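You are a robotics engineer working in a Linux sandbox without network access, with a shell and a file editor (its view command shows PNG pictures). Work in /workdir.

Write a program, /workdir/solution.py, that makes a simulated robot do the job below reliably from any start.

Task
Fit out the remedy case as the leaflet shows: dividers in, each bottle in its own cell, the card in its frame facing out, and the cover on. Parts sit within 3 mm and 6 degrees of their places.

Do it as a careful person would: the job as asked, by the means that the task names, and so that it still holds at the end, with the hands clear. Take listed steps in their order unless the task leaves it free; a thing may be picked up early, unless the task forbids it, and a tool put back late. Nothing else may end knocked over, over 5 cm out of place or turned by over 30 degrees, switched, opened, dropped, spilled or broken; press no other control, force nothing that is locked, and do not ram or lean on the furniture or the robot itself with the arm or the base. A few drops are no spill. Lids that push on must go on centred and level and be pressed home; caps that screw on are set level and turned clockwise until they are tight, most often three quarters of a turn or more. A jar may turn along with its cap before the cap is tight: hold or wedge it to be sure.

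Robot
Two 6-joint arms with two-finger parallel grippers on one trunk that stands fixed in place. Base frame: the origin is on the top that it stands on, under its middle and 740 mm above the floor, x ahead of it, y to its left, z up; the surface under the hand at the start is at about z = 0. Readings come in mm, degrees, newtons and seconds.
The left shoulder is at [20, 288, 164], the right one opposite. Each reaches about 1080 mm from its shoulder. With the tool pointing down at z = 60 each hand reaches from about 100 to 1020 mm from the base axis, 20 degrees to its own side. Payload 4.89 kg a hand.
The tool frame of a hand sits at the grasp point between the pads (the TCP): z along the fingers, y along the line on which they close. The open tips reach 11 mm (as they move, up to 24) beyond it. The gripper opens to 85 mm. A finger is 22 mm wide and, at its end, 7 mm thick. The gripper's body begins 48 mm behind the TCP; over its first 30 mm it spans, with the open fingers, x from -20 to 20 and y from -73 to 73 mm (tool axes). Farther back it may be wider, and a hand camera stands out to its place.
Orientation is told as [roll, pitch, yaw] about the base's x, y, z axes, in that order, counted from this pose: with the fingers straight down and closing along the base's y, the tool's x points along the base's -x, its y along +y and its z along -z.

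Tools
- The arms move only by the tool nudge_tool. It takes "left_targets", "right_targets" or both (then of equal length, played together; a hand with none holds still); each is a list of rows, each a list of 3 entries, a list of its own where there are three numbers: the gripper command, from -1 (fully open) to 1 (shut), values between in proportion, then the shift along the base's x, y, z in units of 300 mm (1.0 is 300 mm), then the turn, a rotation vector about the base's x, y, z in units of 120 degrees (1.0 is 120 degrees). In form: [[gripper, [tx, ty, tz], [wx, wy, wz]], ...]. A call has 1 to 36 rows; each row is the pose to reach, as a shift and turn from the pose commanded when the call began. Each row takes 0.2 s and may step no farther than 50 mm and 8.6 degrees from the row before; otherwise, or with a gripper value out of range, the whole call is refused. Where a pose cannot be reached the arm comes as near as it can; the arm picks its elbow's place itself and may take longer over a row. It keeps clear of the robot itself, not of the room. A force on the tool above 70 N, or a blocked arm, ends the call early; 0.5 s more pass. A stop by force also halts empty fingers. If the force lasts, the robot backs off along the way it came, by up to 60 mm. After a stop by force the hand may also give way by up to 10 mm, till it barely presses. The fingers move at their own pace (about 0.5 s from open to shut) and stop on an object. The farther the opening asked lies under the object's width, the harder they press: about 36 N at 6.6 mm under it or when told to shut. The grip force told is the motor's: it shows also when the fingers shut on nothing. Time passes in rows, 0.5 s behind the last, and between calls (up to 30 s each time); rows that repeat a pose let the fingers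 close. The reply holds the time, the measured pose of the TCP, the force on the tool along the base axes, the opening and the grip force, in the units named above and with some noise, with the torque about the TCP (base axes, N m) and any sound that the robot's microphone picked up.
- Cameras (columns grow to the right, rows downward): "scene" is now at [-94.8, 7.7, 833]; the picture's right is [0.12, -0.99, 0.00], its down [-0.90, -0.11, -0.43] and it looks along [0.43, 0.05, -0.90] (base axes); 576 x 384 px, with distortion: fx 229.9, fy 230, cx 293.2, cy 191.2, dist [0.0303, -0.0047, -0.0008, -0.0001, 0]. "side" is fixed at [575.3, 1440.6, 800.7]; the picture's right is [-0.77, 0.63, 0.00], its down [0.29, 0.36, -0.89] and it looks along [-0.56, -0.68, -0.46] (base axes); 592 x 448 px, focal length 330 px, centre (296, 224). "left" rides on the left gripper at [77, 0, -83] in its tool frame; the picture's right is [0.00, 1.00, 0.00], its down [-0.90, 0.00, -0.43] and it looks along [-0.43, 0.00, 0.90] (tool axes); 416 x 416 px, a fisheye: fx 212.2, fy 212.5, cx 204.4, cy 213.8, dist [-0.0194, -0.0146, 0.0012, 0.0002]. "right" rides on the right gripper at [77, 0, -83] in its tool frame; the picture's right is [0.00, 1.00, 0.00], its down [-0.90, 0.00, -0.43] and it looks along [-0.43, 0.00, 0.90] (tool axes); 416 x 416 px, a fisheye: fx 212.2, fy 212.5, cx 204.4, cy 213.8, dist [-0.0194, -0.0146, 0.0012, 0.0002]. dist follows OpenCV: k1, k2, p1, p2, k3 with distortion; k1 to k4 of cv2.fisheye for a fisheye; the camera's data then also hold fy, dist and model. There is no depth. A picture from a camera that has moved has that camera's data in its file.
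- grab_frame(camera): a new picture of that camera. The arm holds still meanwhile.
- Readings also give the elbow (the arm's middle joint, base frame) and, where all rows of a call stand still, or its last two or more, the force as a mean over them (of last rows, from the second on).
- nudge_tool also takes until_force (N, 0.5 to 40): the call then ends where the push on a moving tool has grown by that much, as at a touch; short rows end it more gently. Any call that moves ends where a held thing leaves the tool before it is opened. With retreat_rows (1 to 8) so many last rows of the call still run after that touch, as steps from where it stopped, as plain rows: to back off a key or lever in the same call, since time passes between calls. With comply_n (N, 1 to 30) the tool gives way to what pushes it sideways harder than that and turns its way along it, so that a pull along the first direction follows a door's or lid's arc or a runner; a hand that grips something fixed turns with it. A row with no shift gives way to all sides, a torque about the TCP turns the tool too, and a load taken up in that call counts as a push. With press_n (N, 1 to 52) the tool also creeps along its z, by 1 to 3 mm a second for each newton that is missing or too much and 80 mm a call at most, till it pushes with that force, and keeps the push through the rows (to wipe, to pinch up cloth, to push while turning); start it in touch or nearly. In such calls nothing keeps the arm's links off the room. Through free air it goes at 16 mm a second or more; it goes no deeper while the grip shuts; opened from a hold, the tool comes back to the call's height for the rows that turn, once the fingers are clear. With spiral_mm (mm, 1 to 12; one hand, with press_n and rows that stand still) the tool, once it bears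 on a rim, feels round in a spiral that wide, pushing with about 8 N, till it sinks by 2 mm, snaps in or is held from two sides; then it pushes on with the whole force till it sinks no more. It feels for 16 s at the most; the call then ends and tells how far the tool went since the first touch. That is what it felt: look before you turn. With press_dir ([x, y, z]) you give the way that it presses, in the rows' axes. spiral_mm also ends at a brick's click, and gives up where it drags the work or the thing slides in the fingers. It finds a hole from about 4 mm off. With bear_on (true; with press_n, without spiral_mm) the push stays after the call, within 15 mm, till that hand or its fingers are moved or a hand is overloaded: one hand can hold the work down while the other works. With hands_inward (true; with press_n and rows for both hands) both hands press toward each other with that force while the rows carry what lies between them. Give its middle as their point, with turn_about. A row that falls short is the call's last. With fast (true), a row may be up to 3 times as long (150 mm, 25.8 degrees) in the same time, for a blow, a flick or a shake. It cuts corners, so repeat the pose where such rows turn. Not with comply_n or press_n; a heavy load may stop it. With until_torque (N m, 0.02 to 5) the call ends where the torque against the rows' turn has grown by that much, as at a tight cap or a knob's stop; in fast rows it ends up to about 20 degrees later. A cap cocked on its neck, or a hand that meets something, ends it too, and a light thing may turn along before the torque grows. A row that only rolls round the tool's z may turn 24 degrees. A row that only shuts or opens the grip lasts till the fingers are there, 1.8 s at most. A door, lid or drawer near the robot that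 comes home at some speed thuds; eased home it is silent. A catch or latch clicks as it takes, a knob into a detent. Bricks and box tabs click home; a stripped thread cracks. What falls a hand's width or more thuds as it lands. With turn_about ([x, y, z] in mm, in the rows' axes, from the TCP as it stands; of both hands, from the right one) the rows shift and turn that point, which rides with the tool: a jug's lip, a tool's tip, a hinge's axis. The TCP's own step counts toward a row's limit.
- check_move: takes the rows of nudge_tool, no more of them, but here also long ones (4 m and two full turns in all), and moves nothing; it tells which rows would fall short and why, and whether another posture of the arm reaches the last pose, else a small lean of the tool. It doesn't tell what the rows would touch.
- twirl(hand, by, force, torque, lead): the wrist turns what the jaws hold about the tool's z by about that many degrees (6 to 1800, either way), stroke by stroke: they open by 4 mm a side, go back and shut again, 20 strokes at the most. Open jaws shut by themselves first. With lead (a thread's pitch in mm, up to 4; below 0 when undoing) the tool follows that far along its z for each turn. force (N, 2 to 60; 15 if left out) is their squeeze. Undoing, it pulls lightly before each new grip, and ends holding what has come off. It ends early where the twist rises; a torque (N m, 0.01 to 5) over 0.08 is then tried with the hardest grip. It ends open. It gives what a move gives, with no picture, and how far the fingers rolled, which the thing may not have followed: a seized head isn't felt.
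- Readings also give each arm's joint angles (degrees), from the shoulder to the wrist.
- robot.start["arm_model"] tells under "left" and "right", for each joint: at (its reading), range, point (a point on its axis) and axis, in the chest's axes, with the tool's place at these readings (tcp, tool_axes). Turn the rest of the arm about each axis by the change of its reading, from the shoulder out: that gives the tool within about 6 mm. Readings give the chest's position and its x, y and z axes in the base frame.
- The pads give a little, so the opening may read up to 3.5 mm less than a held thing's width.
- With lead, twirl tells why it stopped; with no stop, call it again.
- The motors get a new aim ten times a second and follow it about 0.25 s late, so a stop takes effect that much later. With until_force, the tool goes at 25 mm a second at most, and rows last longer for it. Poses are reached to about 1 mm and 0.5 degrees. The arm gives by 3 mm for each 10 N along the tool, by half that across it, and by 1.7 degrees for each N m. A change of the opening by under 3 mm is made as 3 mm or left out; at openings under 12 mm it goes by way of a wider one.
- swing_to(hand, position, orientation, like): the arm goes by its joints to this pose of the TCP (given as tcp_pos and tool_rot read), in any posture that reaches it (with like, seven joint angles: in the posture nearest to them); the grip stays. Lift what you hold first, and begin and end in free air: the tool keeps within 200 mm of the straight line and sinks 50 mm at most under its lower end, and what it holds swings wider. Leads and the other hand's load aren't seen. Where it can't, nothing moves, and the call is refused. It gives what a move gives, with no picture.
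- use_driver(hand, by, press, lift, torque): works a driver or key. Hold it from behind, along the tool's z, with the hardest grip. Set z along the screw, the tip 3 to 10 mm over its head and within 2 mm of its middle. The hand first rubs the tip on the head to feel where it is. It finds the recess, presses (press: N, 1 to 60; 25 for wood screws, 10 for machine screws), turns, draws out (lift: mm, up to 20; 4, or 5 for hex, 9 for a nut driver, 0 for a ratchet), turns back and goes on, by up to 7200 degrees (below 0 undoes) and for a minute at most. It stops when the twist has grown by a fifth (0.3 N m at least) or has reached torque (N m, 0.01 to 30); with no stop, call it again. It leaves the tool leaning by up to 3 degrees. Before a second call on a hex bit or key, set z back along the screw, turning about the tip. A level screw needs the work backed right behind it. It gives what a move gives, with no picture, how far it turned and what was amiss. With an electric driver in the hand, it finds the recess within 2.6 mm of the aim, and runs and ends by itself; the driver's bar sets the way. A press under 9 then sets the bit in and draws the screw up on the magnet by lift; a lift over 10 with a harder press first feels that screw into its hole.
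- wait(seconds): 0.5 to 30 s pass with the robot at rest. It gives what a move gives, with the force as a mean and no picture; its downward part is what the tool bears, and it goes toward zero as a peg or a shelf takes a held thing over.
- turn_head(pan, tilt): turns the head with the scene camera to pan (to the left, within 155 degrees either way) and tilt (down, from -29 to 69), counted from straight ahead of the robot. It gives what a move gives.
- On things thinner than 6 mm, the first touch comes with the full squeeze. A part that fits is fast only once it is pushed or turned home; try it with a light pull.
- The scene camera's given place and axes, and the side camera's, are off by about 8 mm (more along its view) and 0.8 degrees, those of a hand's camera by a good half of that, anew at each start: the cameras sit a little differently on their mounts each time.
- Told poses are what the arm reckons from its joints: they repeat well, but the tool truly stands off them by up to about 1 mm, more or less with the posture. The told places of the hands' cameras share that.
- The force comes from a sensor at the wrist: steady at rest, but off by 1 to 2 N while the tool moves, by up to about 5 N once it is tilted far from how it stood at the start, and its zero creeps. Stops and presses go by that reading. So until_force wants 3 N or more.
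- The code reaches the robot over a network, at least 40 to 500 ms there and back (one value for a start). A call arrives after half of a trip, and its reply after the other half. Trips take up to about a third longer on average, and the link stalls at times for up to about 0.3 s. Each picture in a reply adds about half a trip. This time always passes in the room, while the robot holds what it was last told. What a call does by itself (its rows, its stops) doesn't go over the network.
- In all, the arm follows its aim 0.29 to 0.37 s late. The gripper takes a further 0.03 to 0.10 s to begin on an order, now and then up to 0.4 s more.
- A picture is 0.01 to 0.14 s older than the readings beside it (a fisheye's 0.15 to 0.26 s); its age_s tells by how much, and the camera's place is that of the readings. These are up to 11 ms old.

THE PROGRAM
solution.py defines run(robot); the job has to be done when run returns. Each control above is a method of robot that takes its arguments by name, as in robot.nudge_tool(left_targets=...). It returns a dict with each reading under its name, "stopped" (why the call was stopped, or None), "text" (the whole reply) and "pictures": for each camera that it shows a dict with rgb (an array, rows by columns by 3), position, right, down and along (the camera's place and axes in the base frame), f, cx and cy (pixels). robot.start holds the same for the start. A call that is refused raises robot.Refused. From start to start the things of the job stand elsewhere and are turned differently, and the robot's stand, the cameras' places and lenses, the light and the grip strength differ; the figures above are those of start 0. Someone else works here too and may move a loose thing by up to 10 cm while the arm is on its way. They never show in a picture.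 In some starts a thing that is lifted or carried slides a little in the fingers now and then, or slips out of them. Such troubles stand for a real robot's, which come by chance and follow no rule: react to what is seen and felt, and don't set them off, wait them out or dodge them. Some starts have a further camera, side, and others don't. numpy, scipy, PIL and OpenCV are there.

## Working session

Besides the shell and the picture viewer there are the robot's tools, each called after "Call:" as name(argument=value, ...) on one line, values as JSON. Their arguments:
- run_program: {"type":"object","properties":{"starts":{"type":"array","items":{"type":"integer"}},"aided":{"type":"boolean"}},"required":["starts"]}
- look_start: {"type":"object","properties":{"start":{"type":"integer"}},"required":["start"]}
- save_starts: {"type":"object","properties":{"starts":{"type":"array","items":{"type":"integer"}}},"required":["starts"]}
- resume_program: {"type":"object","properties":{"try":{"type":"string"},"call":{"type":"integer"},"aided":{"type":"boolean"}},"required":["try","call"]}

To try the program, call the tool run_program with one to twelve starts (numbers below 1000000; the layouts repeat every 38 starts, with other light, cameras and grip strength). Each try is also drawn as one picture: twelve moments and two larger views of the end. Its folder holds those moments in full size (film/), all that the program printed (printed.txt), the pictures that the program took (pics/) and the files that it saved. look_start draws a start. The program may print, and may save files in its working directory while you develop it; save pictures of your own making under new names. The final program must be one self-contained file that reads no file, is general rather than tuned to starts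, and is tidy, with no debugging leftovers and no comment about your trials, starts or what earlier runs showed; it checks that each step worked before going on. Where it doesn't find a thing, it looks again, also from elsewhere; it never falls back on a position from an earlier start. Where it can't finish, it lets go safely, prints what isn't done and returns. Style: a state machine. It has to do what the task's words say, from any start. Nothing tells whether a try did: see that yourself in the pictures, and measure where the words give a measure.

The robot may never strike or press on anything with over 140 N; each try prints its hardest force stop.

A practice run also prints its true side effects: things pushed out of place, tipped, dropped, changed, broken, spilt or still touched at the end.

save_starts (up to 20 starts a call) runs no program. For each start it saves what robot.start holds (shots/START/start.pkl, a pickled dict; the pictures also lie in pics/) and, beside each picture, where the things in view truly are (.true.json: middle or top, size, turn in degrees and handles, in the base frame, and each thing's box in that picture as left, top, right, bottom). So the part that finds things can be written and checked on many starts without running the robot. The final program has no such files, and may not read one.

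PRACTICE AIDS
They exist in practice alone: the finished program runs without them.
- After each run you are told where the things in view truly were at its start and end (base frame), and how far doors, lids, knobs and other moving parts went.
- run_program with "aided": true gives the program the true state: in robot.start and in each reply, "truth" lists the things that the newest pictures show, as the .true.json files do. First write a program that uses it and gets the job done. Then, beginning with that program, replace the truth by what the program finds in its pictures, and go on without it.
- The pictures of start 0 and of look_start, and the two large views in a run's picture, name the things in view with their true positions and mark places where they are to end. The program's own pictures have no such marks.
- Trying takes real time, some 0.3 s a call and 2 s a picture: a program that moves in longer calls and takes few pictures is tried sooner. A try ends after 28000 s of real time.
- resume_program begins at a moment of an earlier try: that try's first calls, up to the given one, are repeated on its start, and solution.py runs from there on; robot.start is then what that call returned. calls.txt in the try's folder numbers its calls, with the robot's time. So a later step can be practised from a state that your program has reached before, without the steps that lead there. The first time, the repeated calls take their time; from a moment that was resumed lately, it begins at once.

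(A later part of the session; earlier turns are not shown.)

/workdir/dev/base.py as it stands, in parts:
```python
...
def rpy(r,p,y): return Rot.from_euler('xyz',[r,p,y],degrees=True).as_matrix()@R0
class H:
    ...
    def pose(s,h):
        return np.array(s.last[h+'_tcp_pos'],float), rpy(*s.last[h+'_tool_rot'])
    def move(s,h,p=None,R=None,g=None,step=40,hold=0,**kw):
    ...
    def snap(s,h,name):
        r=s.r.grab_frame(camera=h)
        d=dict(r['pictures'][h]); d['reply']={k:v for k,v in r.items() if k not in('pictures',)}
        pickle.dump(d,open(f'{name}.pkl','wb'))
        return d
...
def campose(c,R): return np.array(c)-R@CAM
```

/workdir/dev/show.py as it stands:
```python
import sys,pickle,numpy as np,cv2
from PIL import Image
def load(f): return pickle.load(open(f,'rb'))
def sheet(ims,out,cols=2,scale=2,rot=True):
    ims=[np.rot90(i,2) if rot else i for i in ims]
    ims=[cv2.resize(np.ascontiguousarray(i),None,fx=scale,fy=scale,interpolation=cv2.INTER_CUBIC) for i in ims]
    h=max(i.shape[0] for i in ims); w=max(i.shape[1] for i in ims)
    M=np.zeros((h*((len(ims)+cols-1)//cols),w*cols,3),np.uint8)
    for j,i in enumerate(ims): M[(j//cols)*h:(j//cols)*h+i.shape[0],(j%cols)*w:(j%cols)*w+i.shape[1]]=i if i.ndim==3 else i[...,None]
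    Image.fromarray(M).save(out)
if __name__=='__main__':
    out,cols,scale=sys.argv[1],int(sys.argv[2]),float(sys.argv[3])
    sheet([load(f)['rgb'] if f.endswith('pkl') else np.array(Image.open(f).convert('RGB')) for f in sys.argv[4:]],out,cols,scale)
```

View /workdir/v/a.png

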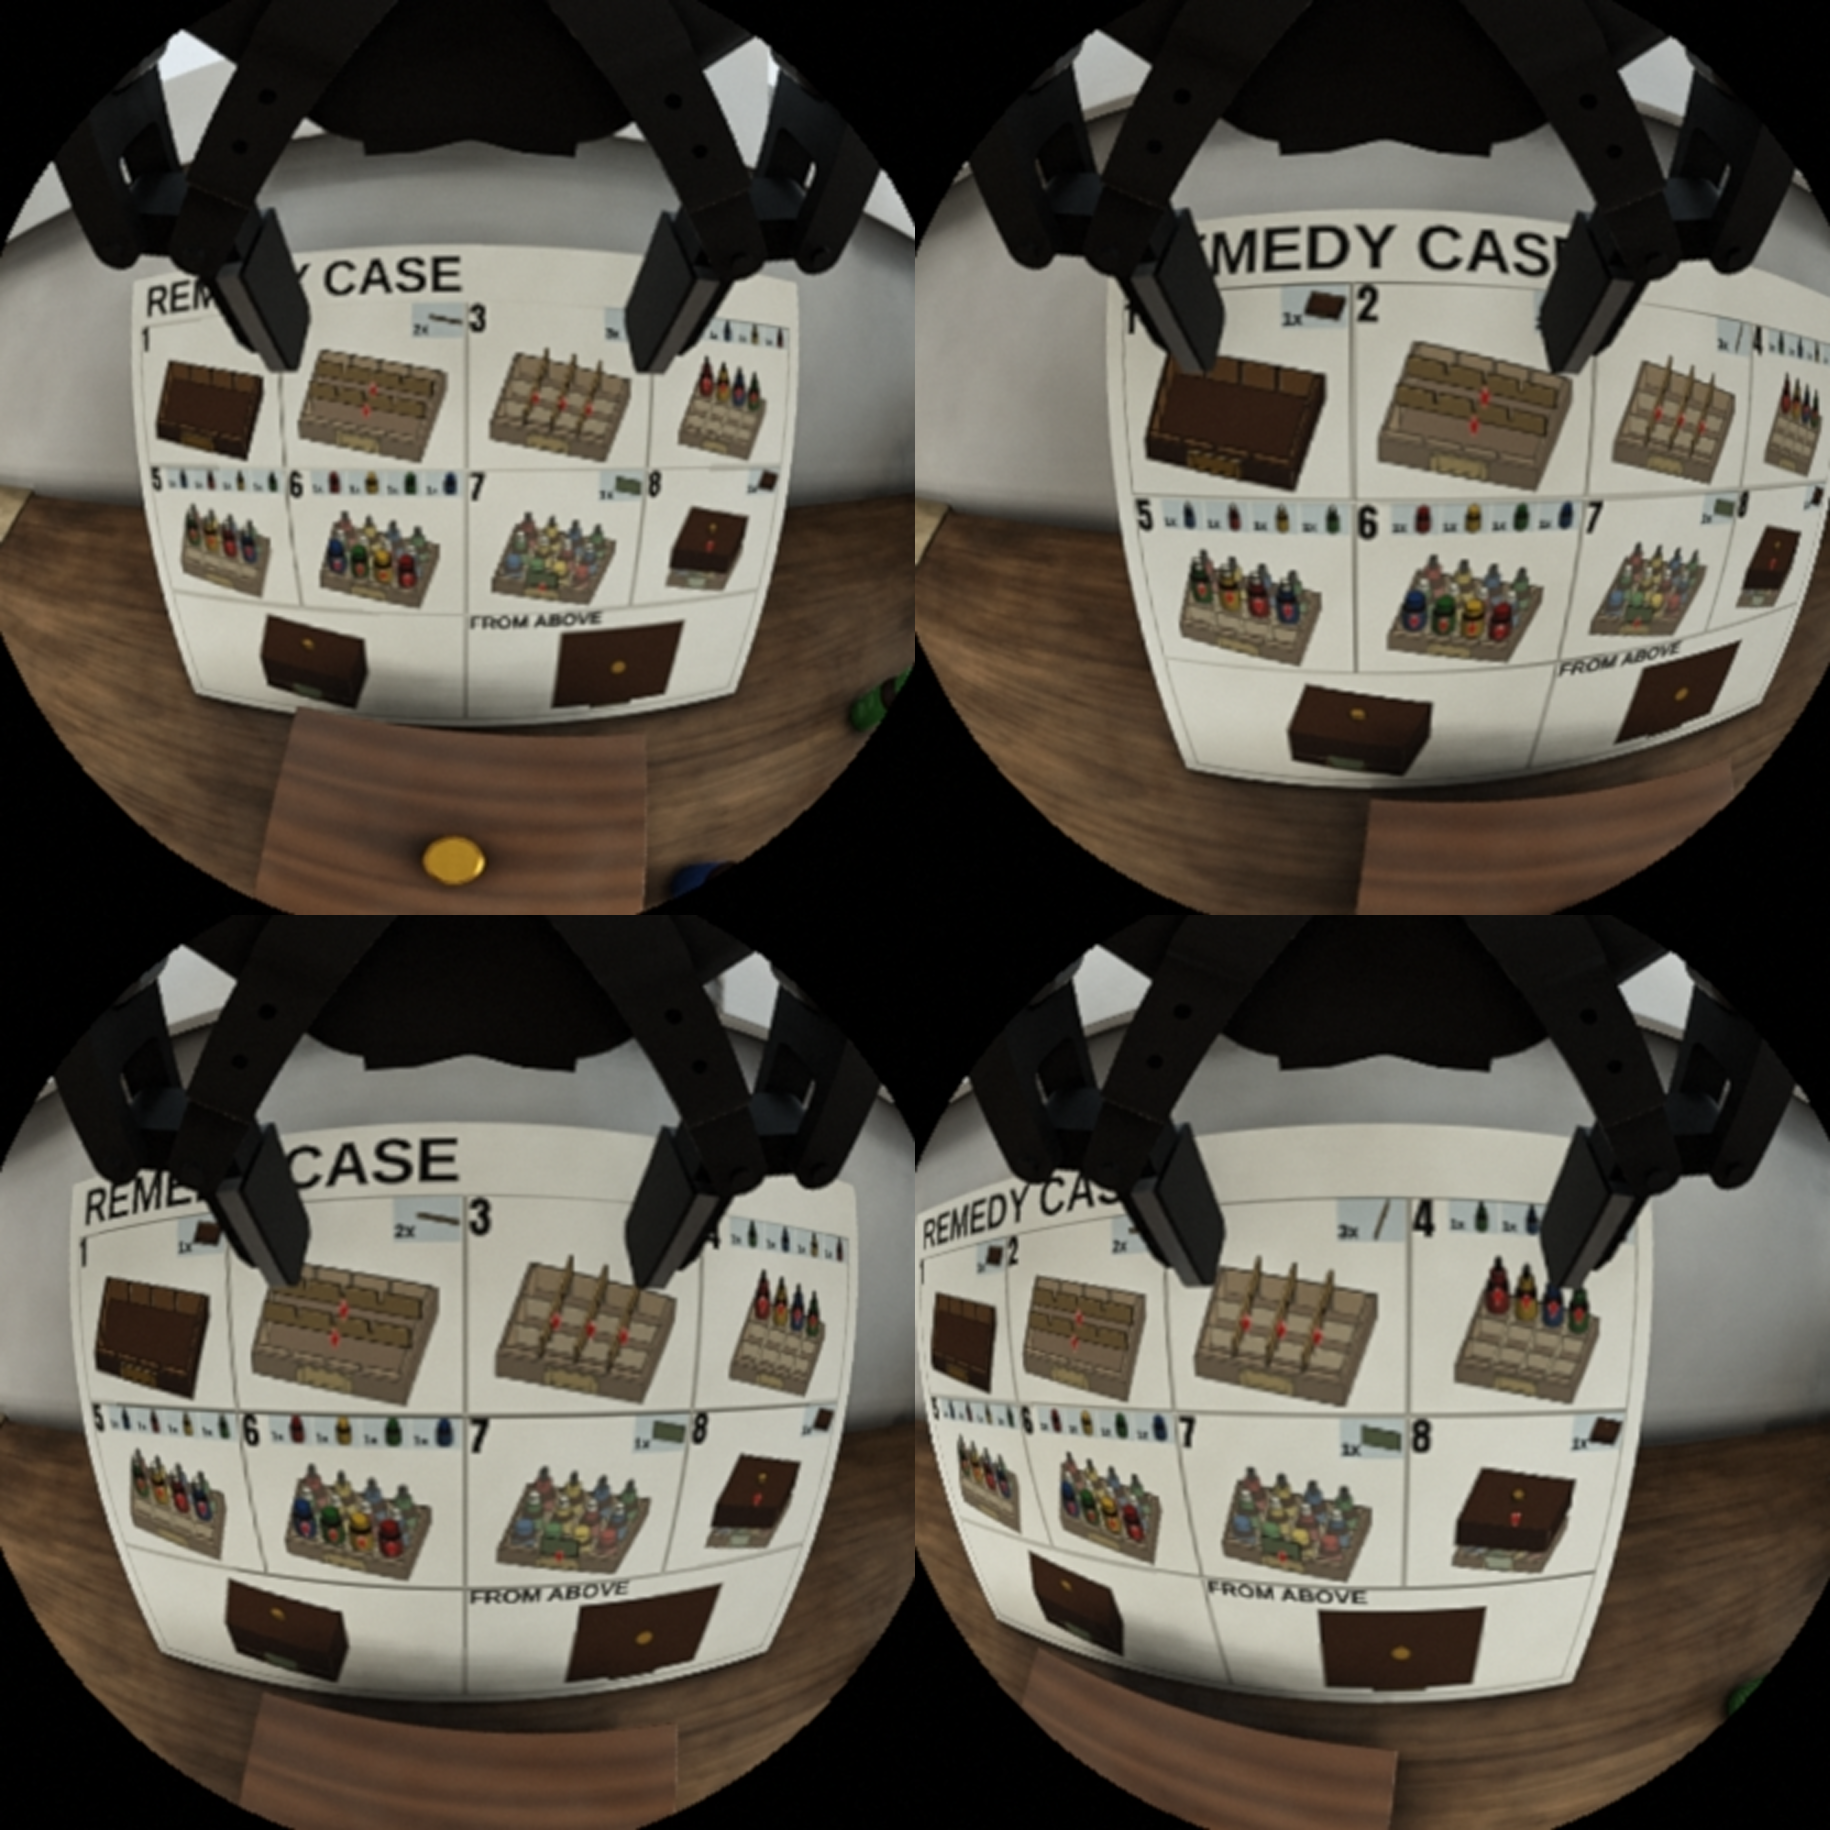

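View /workdir/v/b.png

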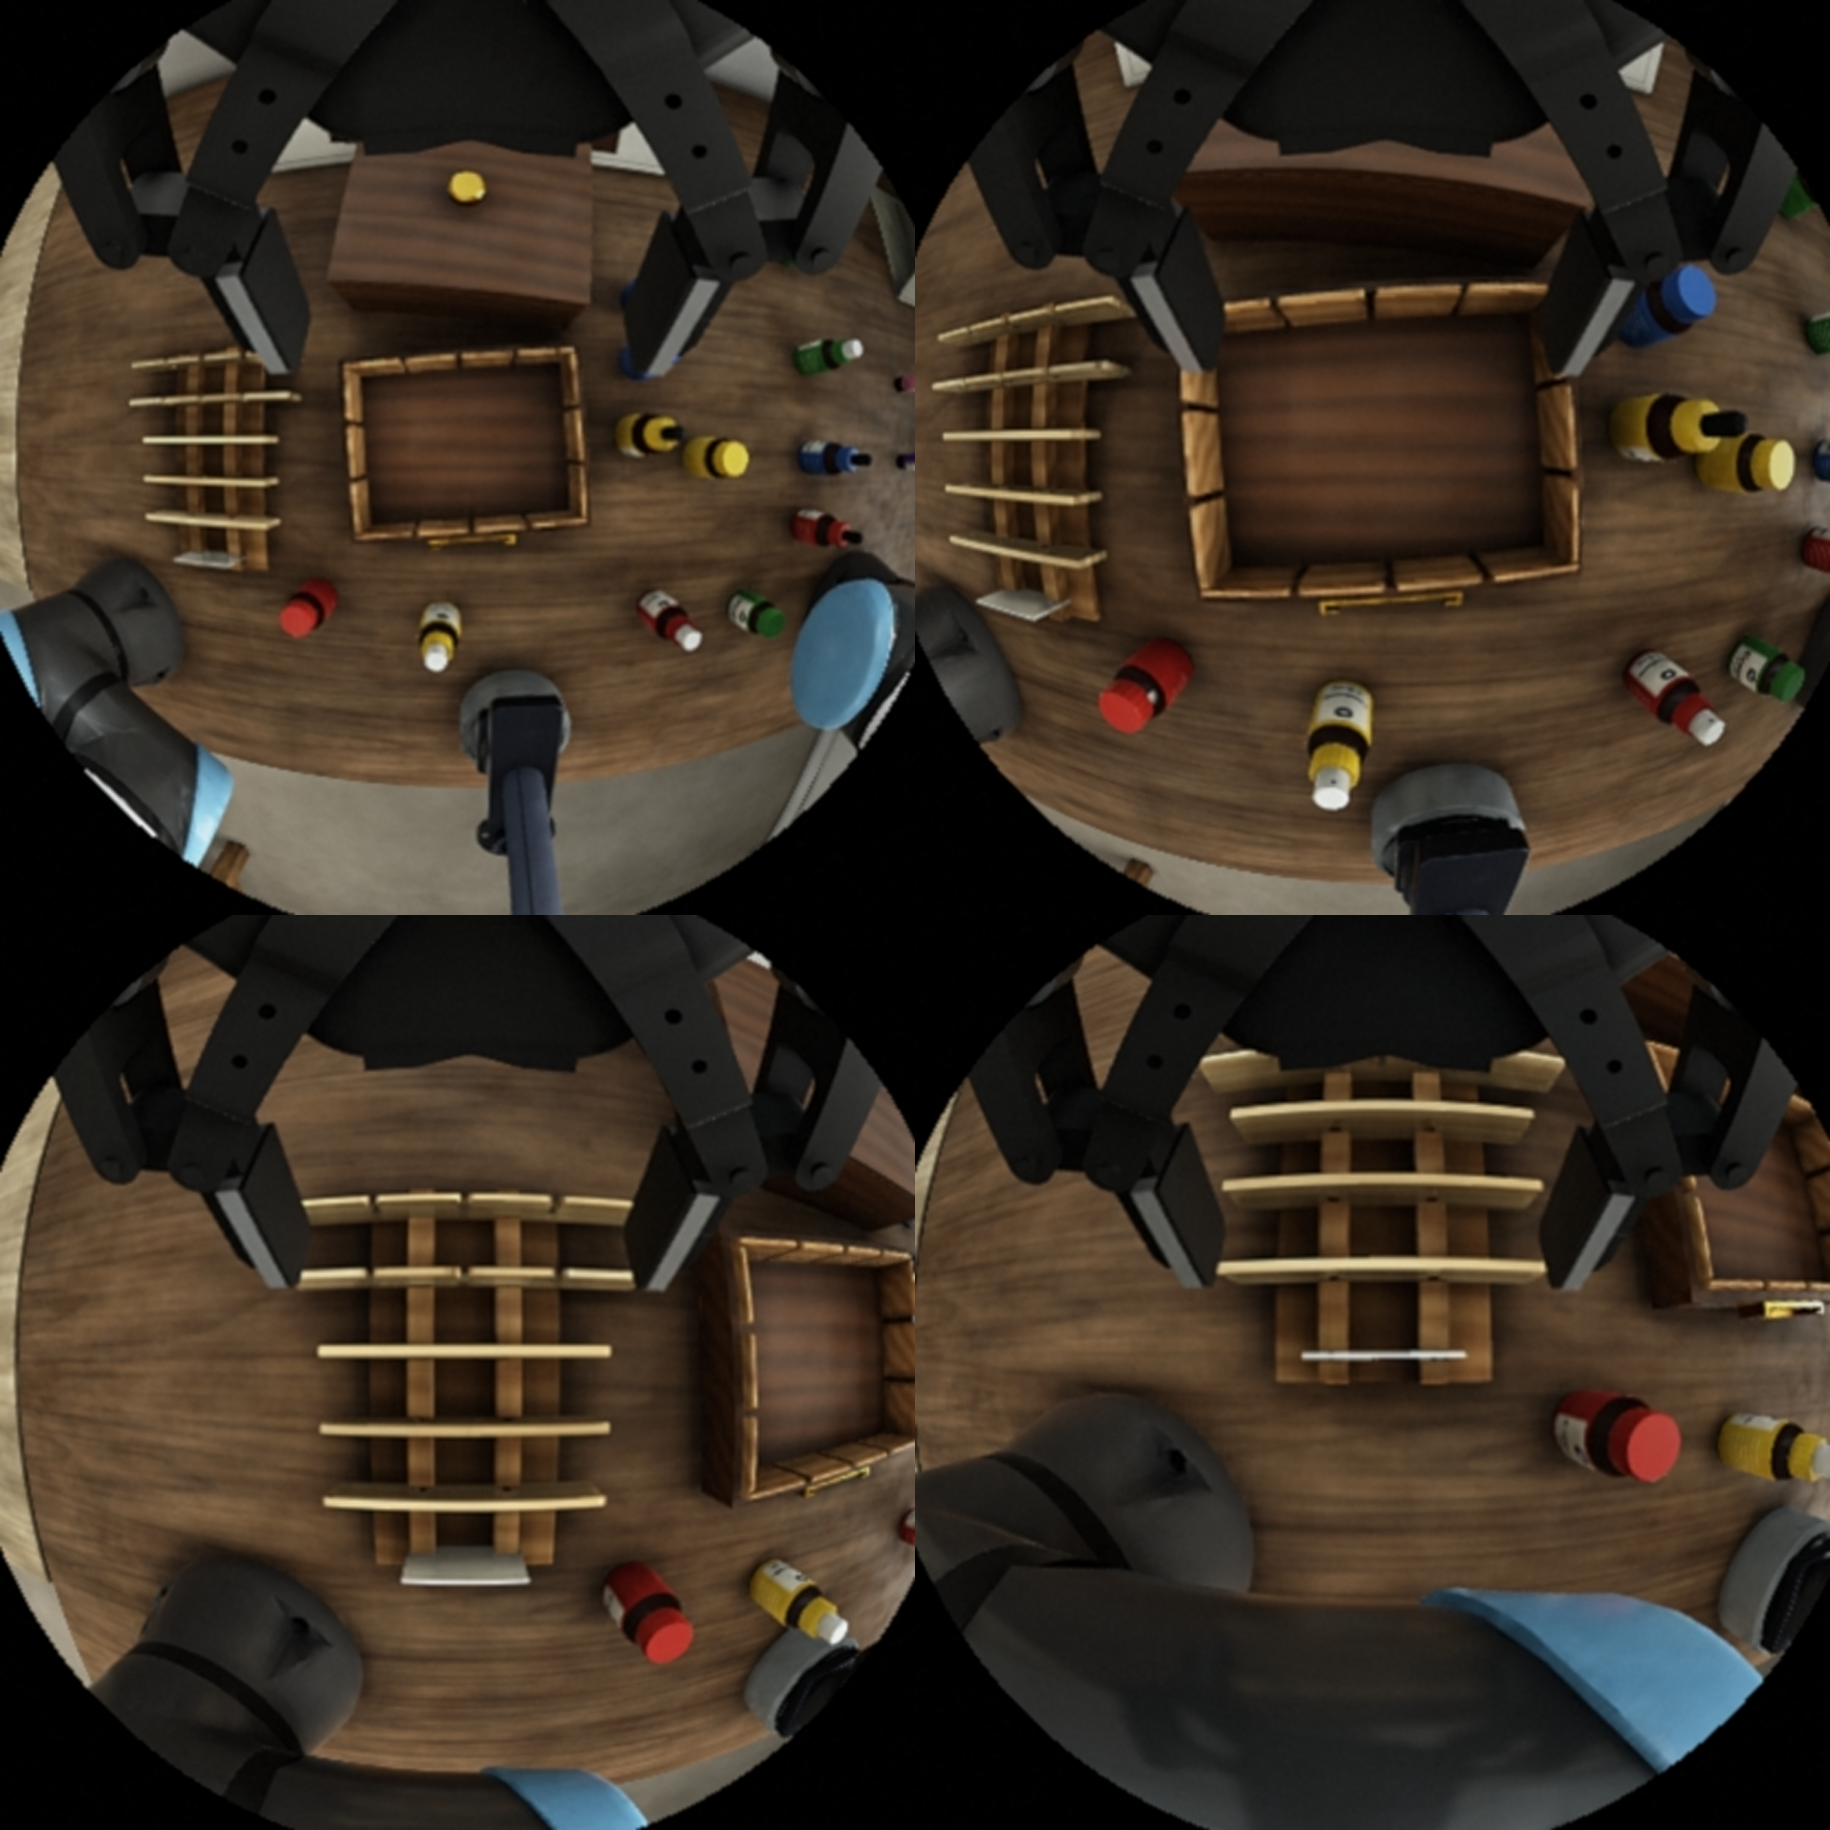

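```bash
cd /workdir; python3 -c "
import pickle
for n in ['leaf0','top0','top3']:
    d=pickle.load(open(f'runs/004_start0/{n}.pkl','rb')); t=d['reply']['truth']
    print(n,[x['name'] for x in (t['things'] if isinstance(t,dict) else t)])
print({k:v for k,v in d.items() if k not in('rgb','reply')})
print(t[0] if isinstance(t,list) else t)
"
cat dev/base.py > solution.py; cat >> solution.py <<'EOF'
def look(s,h,target,dist,az,el,name):
    # camera looks at target from azimuth az (tool yaw), el = degrees off the vertical
    R=Rot.from_euler('z',az,degrees=True).as_matrix()@rpy(0,25.5-el,0)
    along=R@np.array([-0.43,0,0.903])
    c=np.array(target)-along*dist
    r=s.move(h,campose(c,R),R,hold=1)
    if np.linalg.norm(np.array(r[h+'_tcp_pos'])-campose(c,R))>3: print(r['text'].split('\n')[-3:],r['text'][:200]); s.cmd[h]=s.pose(h)
    s.snap(h,name)
def run(robot):
    s=H(robot)
    s.move('left',[350,100,330])
    i=0
    for az,el,d in [(0,0,330),(0,25,330),(60,25,330),(120,25,330),(-60,25,330),(-100,10,330),(0,0,240),(90,0,240)]:
        look(s,'left',[257,46,20],d,az,el,f'case{i:02}'); i+=1
    s.move('left',[257,46,200],rpy(0,0,0))
    # close to the case
    look(s,'left',[200,46,48],135,0,0,'close0')
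    look(s,'left',[290,46,48],135,0,0,'close1')
    look(s,'left',[330,46,30],165,0,40,'close2')
    s.move('left',[257,60,200],rpy(0,0,90))
    look(s,'left',[257,130,30],165,90,40,'close3')
    look(s,'left',[257,46,48],135,90,0,'close4')
    s.move('left',[300,200,220],rpy(0,0,0))
    look(s,'left',[310,280,22],150,0,45,'rack0')
    look(s,'left',[240,280,22],150,0,40,'rack1')
    s.move('left',[350,200,220],rpy(0,0,-90))
    look(s,'left',[300,280,22],170,-90,40,'rack2')
    s.move('left',[400,100,250],rpy(0,0,-90))
    look(s,'left',[430,40,50],300,-90,50,'cover0')
    s.move('left',[350,60,250],rpy(0,0,0))
    look(s,'left',[430,40,50],230,0,55,'cover1')
    s.move('left',[400,350,330],rpy(0,0,0))
    s.move('right',[350,-250,250])
    look(s,'right',[351,-317,50],170,0,55,'bot0')
    look(s,'right',[476,-310,50],170,0,55,'bot1')
    s.move('right',[300,-230,250],rpy(0,0,90))
    look(s,'right',[300,-110,50],200,90,55,'bot2')
    s.move('right',[200,-100,250],rpy(0,0,45))
    look(s,'right',[180,46,30],230,45,45,'frame0')
    look(s,'right',[155,280,30],400,60,55,'card0')
    s.move('right',[300,-200,300],rpy(0,0,0))
EOF
```

```text
leaf0 ['walnut remedy case', 'long divider', 'long divider', 'short divider', 'short divider', 'short divider', 'yarrow dropper bottle', 'arnica dropper bottle', 'valerian dropper bottle', 'nettle dropper bottle', 'sage spray bottle', 'chamomile spray bottle', 'hawthorn spray bottle', 'juniper spray bottle', 'skullcap pill bottle', 'fennel pill bottle']
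top0 ['walnut remedy case', 'long divider', 'long divider', 'short divider', 'short divider', 'short divider', 'yarrow dropper bottle', 'arnica dropper bottle', 'valerian dropper bottle', 'nettle dropper bottle', 'sage spray bottle', 'chamomile spray bottle', 'hawthorn spray bottle', 'juniper spray bottle', 'skullcap pill bottle', 'fennel pill bottle']
top3 ['walnut remedy case', 'long divider', 'long divider', 'short divider', 'short divider', 'short divider', 'yarrow dropper bottle', 'arnica dropper bottle', 'valerian dropper bottle', 'nettle dropper bottle', 'sage spray bottle', 'chamomile spray bottle', 'hawthorn spray bottle', 'juniper spray bottle', 'skullcap pill bottle', 'fennel pill bottle']
{'position': array([150.5, 281. , 220. ]), 'right': array([2.6e-03, 1.0e+00, 2.0e-04]), 'down': array([ 1.    , -0.0026,  0.0016]), 'along': array([ 1.6e-03,  2.0e-04, -1.0e+00]), 'f': 212.2, 'cx': 204.4, 'cy': 213.8, 'fy': 212.5, 'dist': array([-0.0194, -0.0146,  0.0012,  0.0002]), 'model': 'fisheye', 'age_s': 0.255}
{'name': 'walnut remedy case', 'centre': [257.0, 46.0, 24.0], 'size': [192.0, 156.0, 48.0], 'yaw': -86.0, 'tilt': 0, 'foot_top_z': [0.0, 48.0]}
```

Call:
run_program(starts=[0])

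```text
start 0: the program ran to its end; ended at 91 s after 58 calls; force stops 0; side effects: none; picture: runs/005_start0/film.png
truly, at the start (base frame, mm): walnut remedy case middle [257.0, 46.0, 24.0], turned -86.0 degrees; long divider middle [299.0, 280.0, 22.0], turned -90.0 degrees; long divider middle [335.0, 280.0, 22.0], turned -90.0 degrees; short divider middle [191.0, 279.0, 22.0], turned -90.0 degrees; short divider middle [227.0, 279.0, 22.0], turned -90.0 degrees; short divider middle [263.0, 280.0, 22.0], turned -90.0 degrees; yarrow dropper bottle middle [176.0, -314.0, 52.0], turned 82.0 degrees; arnica dropper bottle middle [269.0, -102.0, 52.0], turned -89.0 degrees; valerian dropper bottle middle [247.0, -320.0, 52.0], turned 103.0 degrees; nettle dropper bottle middle [476.0, -310.0, 52.0], turned 32.0 degrees; sage spray bottle middle [351.0, -317.0, 47.0], turned 90.0 degrees; chamomile spray bottle middle [106.0, 67.0, 47.0], turned 80.0 degrees; hawthorn spray bottle middle [109.0, -131.0, 47.0], turned 107.0 degrees; juniper spray bottle middle [392.0, -110.0, 47.0], turned -91.0 degrees; skullcap pill bottle middle [335.0, -108.0, 35.0], turned 81.0 degrees; fennel pill bottle middle [96.0, -238.0, 35.0], turned -179.0 degrees
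truly, at the end (base frame, mm): walnut remedy case middle [257.0, 46.0, 24.0], turned -86.0 degrees; long divider middle [299.0, 280.0, 22.0], turned -90.0 degrees; long divider middle [335.0, 280.0, 22.0], turned -90.0 degrees; short divider middle [191.0, 279.0, 22.0], turned -90.0 degrees; short divider middle [227.0, 279.0, 22.0], turned -90.0 degrees; short divider middle [263.0, 280.0, 22.0], turned -90.0 degrees; yarrow dropper bottle middle [176.0, -314.0, 52.0], turned 82.0 degrees; arnica dropper bottle middle [269.0, -102.0, 52.0], turned -89.0 degrees; valerian dropper bottle middle [247.0, -320.0, 52.0], turned 103.0 degrees; nettle dropper bottle middle [476.0, -310.0, 52.0], turned 32.0 degrees; sage spray bottle middle [351.0, -317.0, 47.0], turned 90.0 degrees; chamomile spray bottle middle [106.0, 67.0, 47.0], turned 80.0 degrees; hawthorn spray bottle middle [109.0, -131.0, 47.0], turned 107.0 degrees; juniper spray bottle middle [392.0, -110.0, 47.0], turned -91.0 degrees; skullcap pill bottle middle [335.0, -108.0, 35.0], turned 81.0 degrees; fennel pill bottle middle [96.0, -238.0, 35.0], turned -179.0 degrees
ead pan, tilt: [6.8, 64.6]'] time_s: 52.0
left_tcp_pos: [304.2, 271.6, 90.7]
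left_tool_rot: [-0.1, -17.4, -0.2]
left_contact_force: [-1.1, -0.3, -0.2]
left_wrist_torque: [0.03, -0.17, 0.04]
left_grip_width: 85.1
left_grip_force: 
left -> [350. 200. 220.] [349.9, 200.1, 220.0] [0.0, 0.0, -89.8] [-0.7, 0.1, -0.6] 85.1 55.6 []
left -> [300.  293.9  91.2] [299.5, 293.3, 91.1] [0.5, -14.5, -90.0] [1.8, 0.2, -0.3] 85.1 57.6 []
left -> [400. 100. 250.] [399.5, 99.6, 249.7] [0.1, 0.0, -89.7] [-0.5, 0.1, -0.4] 85.1 60.1 []
left -> [430.  165.2 199.4] [430.2, 164.9, 199.7] [0.3, -24.6, -90.0] [1.5, 0.5, -1.0] 85.1 62.0 []
left -> [350.  60. 250.] [349.8, 59.9, 249.4] [0.4, -0.4, 0.1] [0.2, 0.1, -0.3] 85.1 65.6 []
left -> [349.5  40.  147.7] [349.3, 40.1, 147.0] [0.2, -29.8, 0.2] [-0.9, 0.1, -0.4] 85.1 67.4 []
left -> [400. 350. 330.] [399.2, 350.4, 329.6] [-0.1, -0.3, 0.1] [-0.5, -0.6, -0.1] 85.1 70.5 []
right -> [ 350. -250.  250.] [349.4, -250.2, 249.2] [-0.2, -0.2, 0.1] [0.1, -0.6, -0.7] 85.1 72.4 []
right -> [ 319.7 -317.   113.3] [324.1, -307.5, 133.3] [-0.3, -25.0, 0.3] [0.1, -2.6, 0.6] 85.1 74.1 []
['chest position: [0.0, 0.1, 164.0]', 'chest axes: [[1.0, -0.0001, 0.0], [0.0001, 1.0, 0.0], [0.0, 0.0, 1.0]]', 'head pan, tilt: [6.8, 64.6]'] time_s: 74.1
left_tcp_pos: [399.4, 350.5, 329.6]
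left_tool_rot: [0.1, -0.2, 0.1]
left_contact_force: [-0.6, -0.7, -0.1]
left_wrist_torque: [0.09, -0.1, -0.01]
left_grip_width: 85.1
left_grip_force: 0.
right -> [ 444.7 -310.   113.3] [444.2, -309.8, 113.0] [0.4, -29.4, -0.2] [-0.2, -2.9, 0.4] 85.1 76.2 []
right -> [ 300. -230.  250.] [299.8, -229.9, 250.3] [0.1, -0.1, 89.7] [-0.2, -0.4, -0.3] 85.1 79.8 []
right -> [ 300.  -165.9  130.5] [299.8, -165.6, 130.8] [0.2, -29.7, 89.9] [0.3, 0.4, 2.3] 85.1 81.7 []
right -> [ 200. -100.  250.] [199.7, -99.8, 250.4] [-0.3, -0.3, 44.8] [0.5, -0.4, -0.5] 85.1 84.2 []
right -> [136.    2.  140.2] [136.0, 2.7, 140.8] [0.2, -19.4, 44.9] [0.1, -1.4, 1.5] 85.1 86.3 []
right -> [ 45.2  89.8 225.4] [51.3, 84.2, 219.4] [0.1, -29.0, 58.7] [0.2, -0.5, 2.0] 85.1 88.2 []
['chest position: [0.0, 0.1, 164.0]', 'chest axes: [[1.0, 0.0, 0.0], [0.0, 1.0, 0.0], [0.0, 0.0, 1.0]]', 'head pan, tilt: [6.8, 64.6]'] time_s: 88.2
left_tcp_pos: [399.4, 350.6, 329.6]
left_tool_rot: [0.1, -0.2, 0.1]
left_contact_force: [-0.5, -0.7, -0.2]
left_wrist_torque: [0.09, -0.08, 0.0]
left_grip_width: 85.1
left_grip_force: 0.1
right -> [ 300. -200.  300.] [299.3, -200.1, 300.2] [0.4, 0.0, 0.0] [0.0, -0.3, -0.1] 85.1 91.4 []
```

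```bash
cd /workdir; D=runs/005_start0; python3 dev/show.py v/a.png 2 2 $D/close{0,1,2,3}.pkl; python3 dev/show.py v/b.png 3 1.5 $D/{rack0,rack2,cover0,cover1,frame0,card0,bot0,bot1,bot2}.pkl; cut -c1-150 $D/printed.txt | grep -- '->' | head -24
```

```text
left -> [350. 100. 330.] [350.3, 100.5, 329.8] [0.0, -0.2, 0.1] [-0.1, -0.1, -0.1] 85.1 1.8 []
left -> [291.  46. 242.] [291.4, 45.6, 242.4] [0.2, 25.5, 0.0] [0.9, -0.2, 0.5] 85.1 3.7 []
left -> [194.   46.  235.5] [194.2, 45.8, 235.8] [-0.2, 0.4, 0.0] [0.3, -0.5, -0.2] 85.1 5.8 []
left -> [225.5  -8.6 235.5] [225.5, -9.2, 235.5] [0.1, 0.5, 60.0] [-0.5, 0.6, -0.1] 85.1 8.7 []
left -> [288.5  -8.6 235.5] [288.5, -9.3, 235.6] [0.3, 0.5, 120.0] [-1.0, 0.0, -0.3] 85.1 11.7 []
left -> [225.5 100.6 235.5] [225.7, 100.3, 236.2] [-0.1, 0.4, -60.1] [-0.2, -0.8, 0.1] 85.1 17.6 []
left -> [257.9  51.  244.5] [258.3, 51.1, 244.4] [0.2, 15.6, -100.1] [-1.4, -0.6, 0.1] 85.1 20.1 []
left -> [290.9  46.  152. ] [291.5, 45.5, 152.0] [-0.1, 25.5, 0.0] [0.4, -0.1, 1.0] 85.1 24.1 []
left -> [257.   79.9 152. ] [257.4, 79.8, 152.1] [0.1, 25.5, 90.1] [2.3, 0.3, -0.7] 85.1 27.8 []
left -> [257.  46. 200.] [257.4, 46.0, 200.3] [0.1, 0.2, -0.2] [-0.1, 0.1, -0.8] 85.1 31.4 []
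left -> [233.9  46.   75. ] [234.3, 45.9, 75.3] [-0.1, 25.5, 0.1] [0.9, -0.4, 0.1] 85.1 33.2 []
left -> [323.9  46.   75. ] [324.1, 46.1, 75.1] [-0.2, 25.5, 0.1] [0.2, 0.1, 0.0] 85.1 35.2 []
left -> [319.3  46.   95.4] [319.4, 45.9, 95.7] [0.2, -14.4, -0.1] [-0.5, 0.0, -0.9] 85.1 37.5 []
left -> [257.  60. 200.] [257.0, 59.9, 200.2] [0.0, 0.1, 89.9] [0.4, -0.5, -0.9] 85.1 41.1 []
left -> [257.  119.3  95.4] [257.5, 119.4, 95.9] [0.0, -14.5, 89.9] [-0.9, -0.8, 1.0] 85.1 42.9 []
left -> [257.   79.9  75. ] [257.1, 79.5, 75.0] [0.2, 25.6, 89.9] [2.5, 1.0, -1.0] 85.1 45.3 []
left -> [300. 200. 220.] [300.3, 199.8, 220.1] [-0.2, 0.0, -0.2] [0.1, -0.3, -0.8] 85.1 48.8 []
left -> [304.3 280.   75.6] [304.3, 271.6, 90.9] [-0.1, -17.4, -0.2] [-1.2, -0.4, -0.2] 85.1 50.7 []
left -> [239.  280.   75.9] [304.2, 271.6, 90.7] [-0.1, -17.4, -0.2] [-1.1, -0.3, -0.2] 85.1 52.0 []
left -> [350. 200. 220.] [349.9, 200.1, 220.0] [0.0, 0.0, -89.8] [-0.7, 0.1, -0.6] 85.1 55.6 []
left -> [300.  293.9  91.2] [299.5, 293.3, 91.1] [0.5, -14.5, -90.0] [1.8, 0.2, -0.3] 85.1 57.6 []
left -> [400. 100. 250.] [399.5, 99.6, 249.7] [0.1, 0.0, -89.7] [-0.5, 0.1, -0.4] 85.1 60.1 []
left -> [430.  165.2 199.4] [430.2, 164.9, 199.7] [0.3, -24.6, -90.0] [1.5, 0.5, -1.0] 85.1 62.0 []
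left -> [350.  60. 250.] [349.8, 59.9, 249.4] [0.4, -0.4, 0.1] [0.2, 0.1, -0.3] 85.1 65.6 []
```

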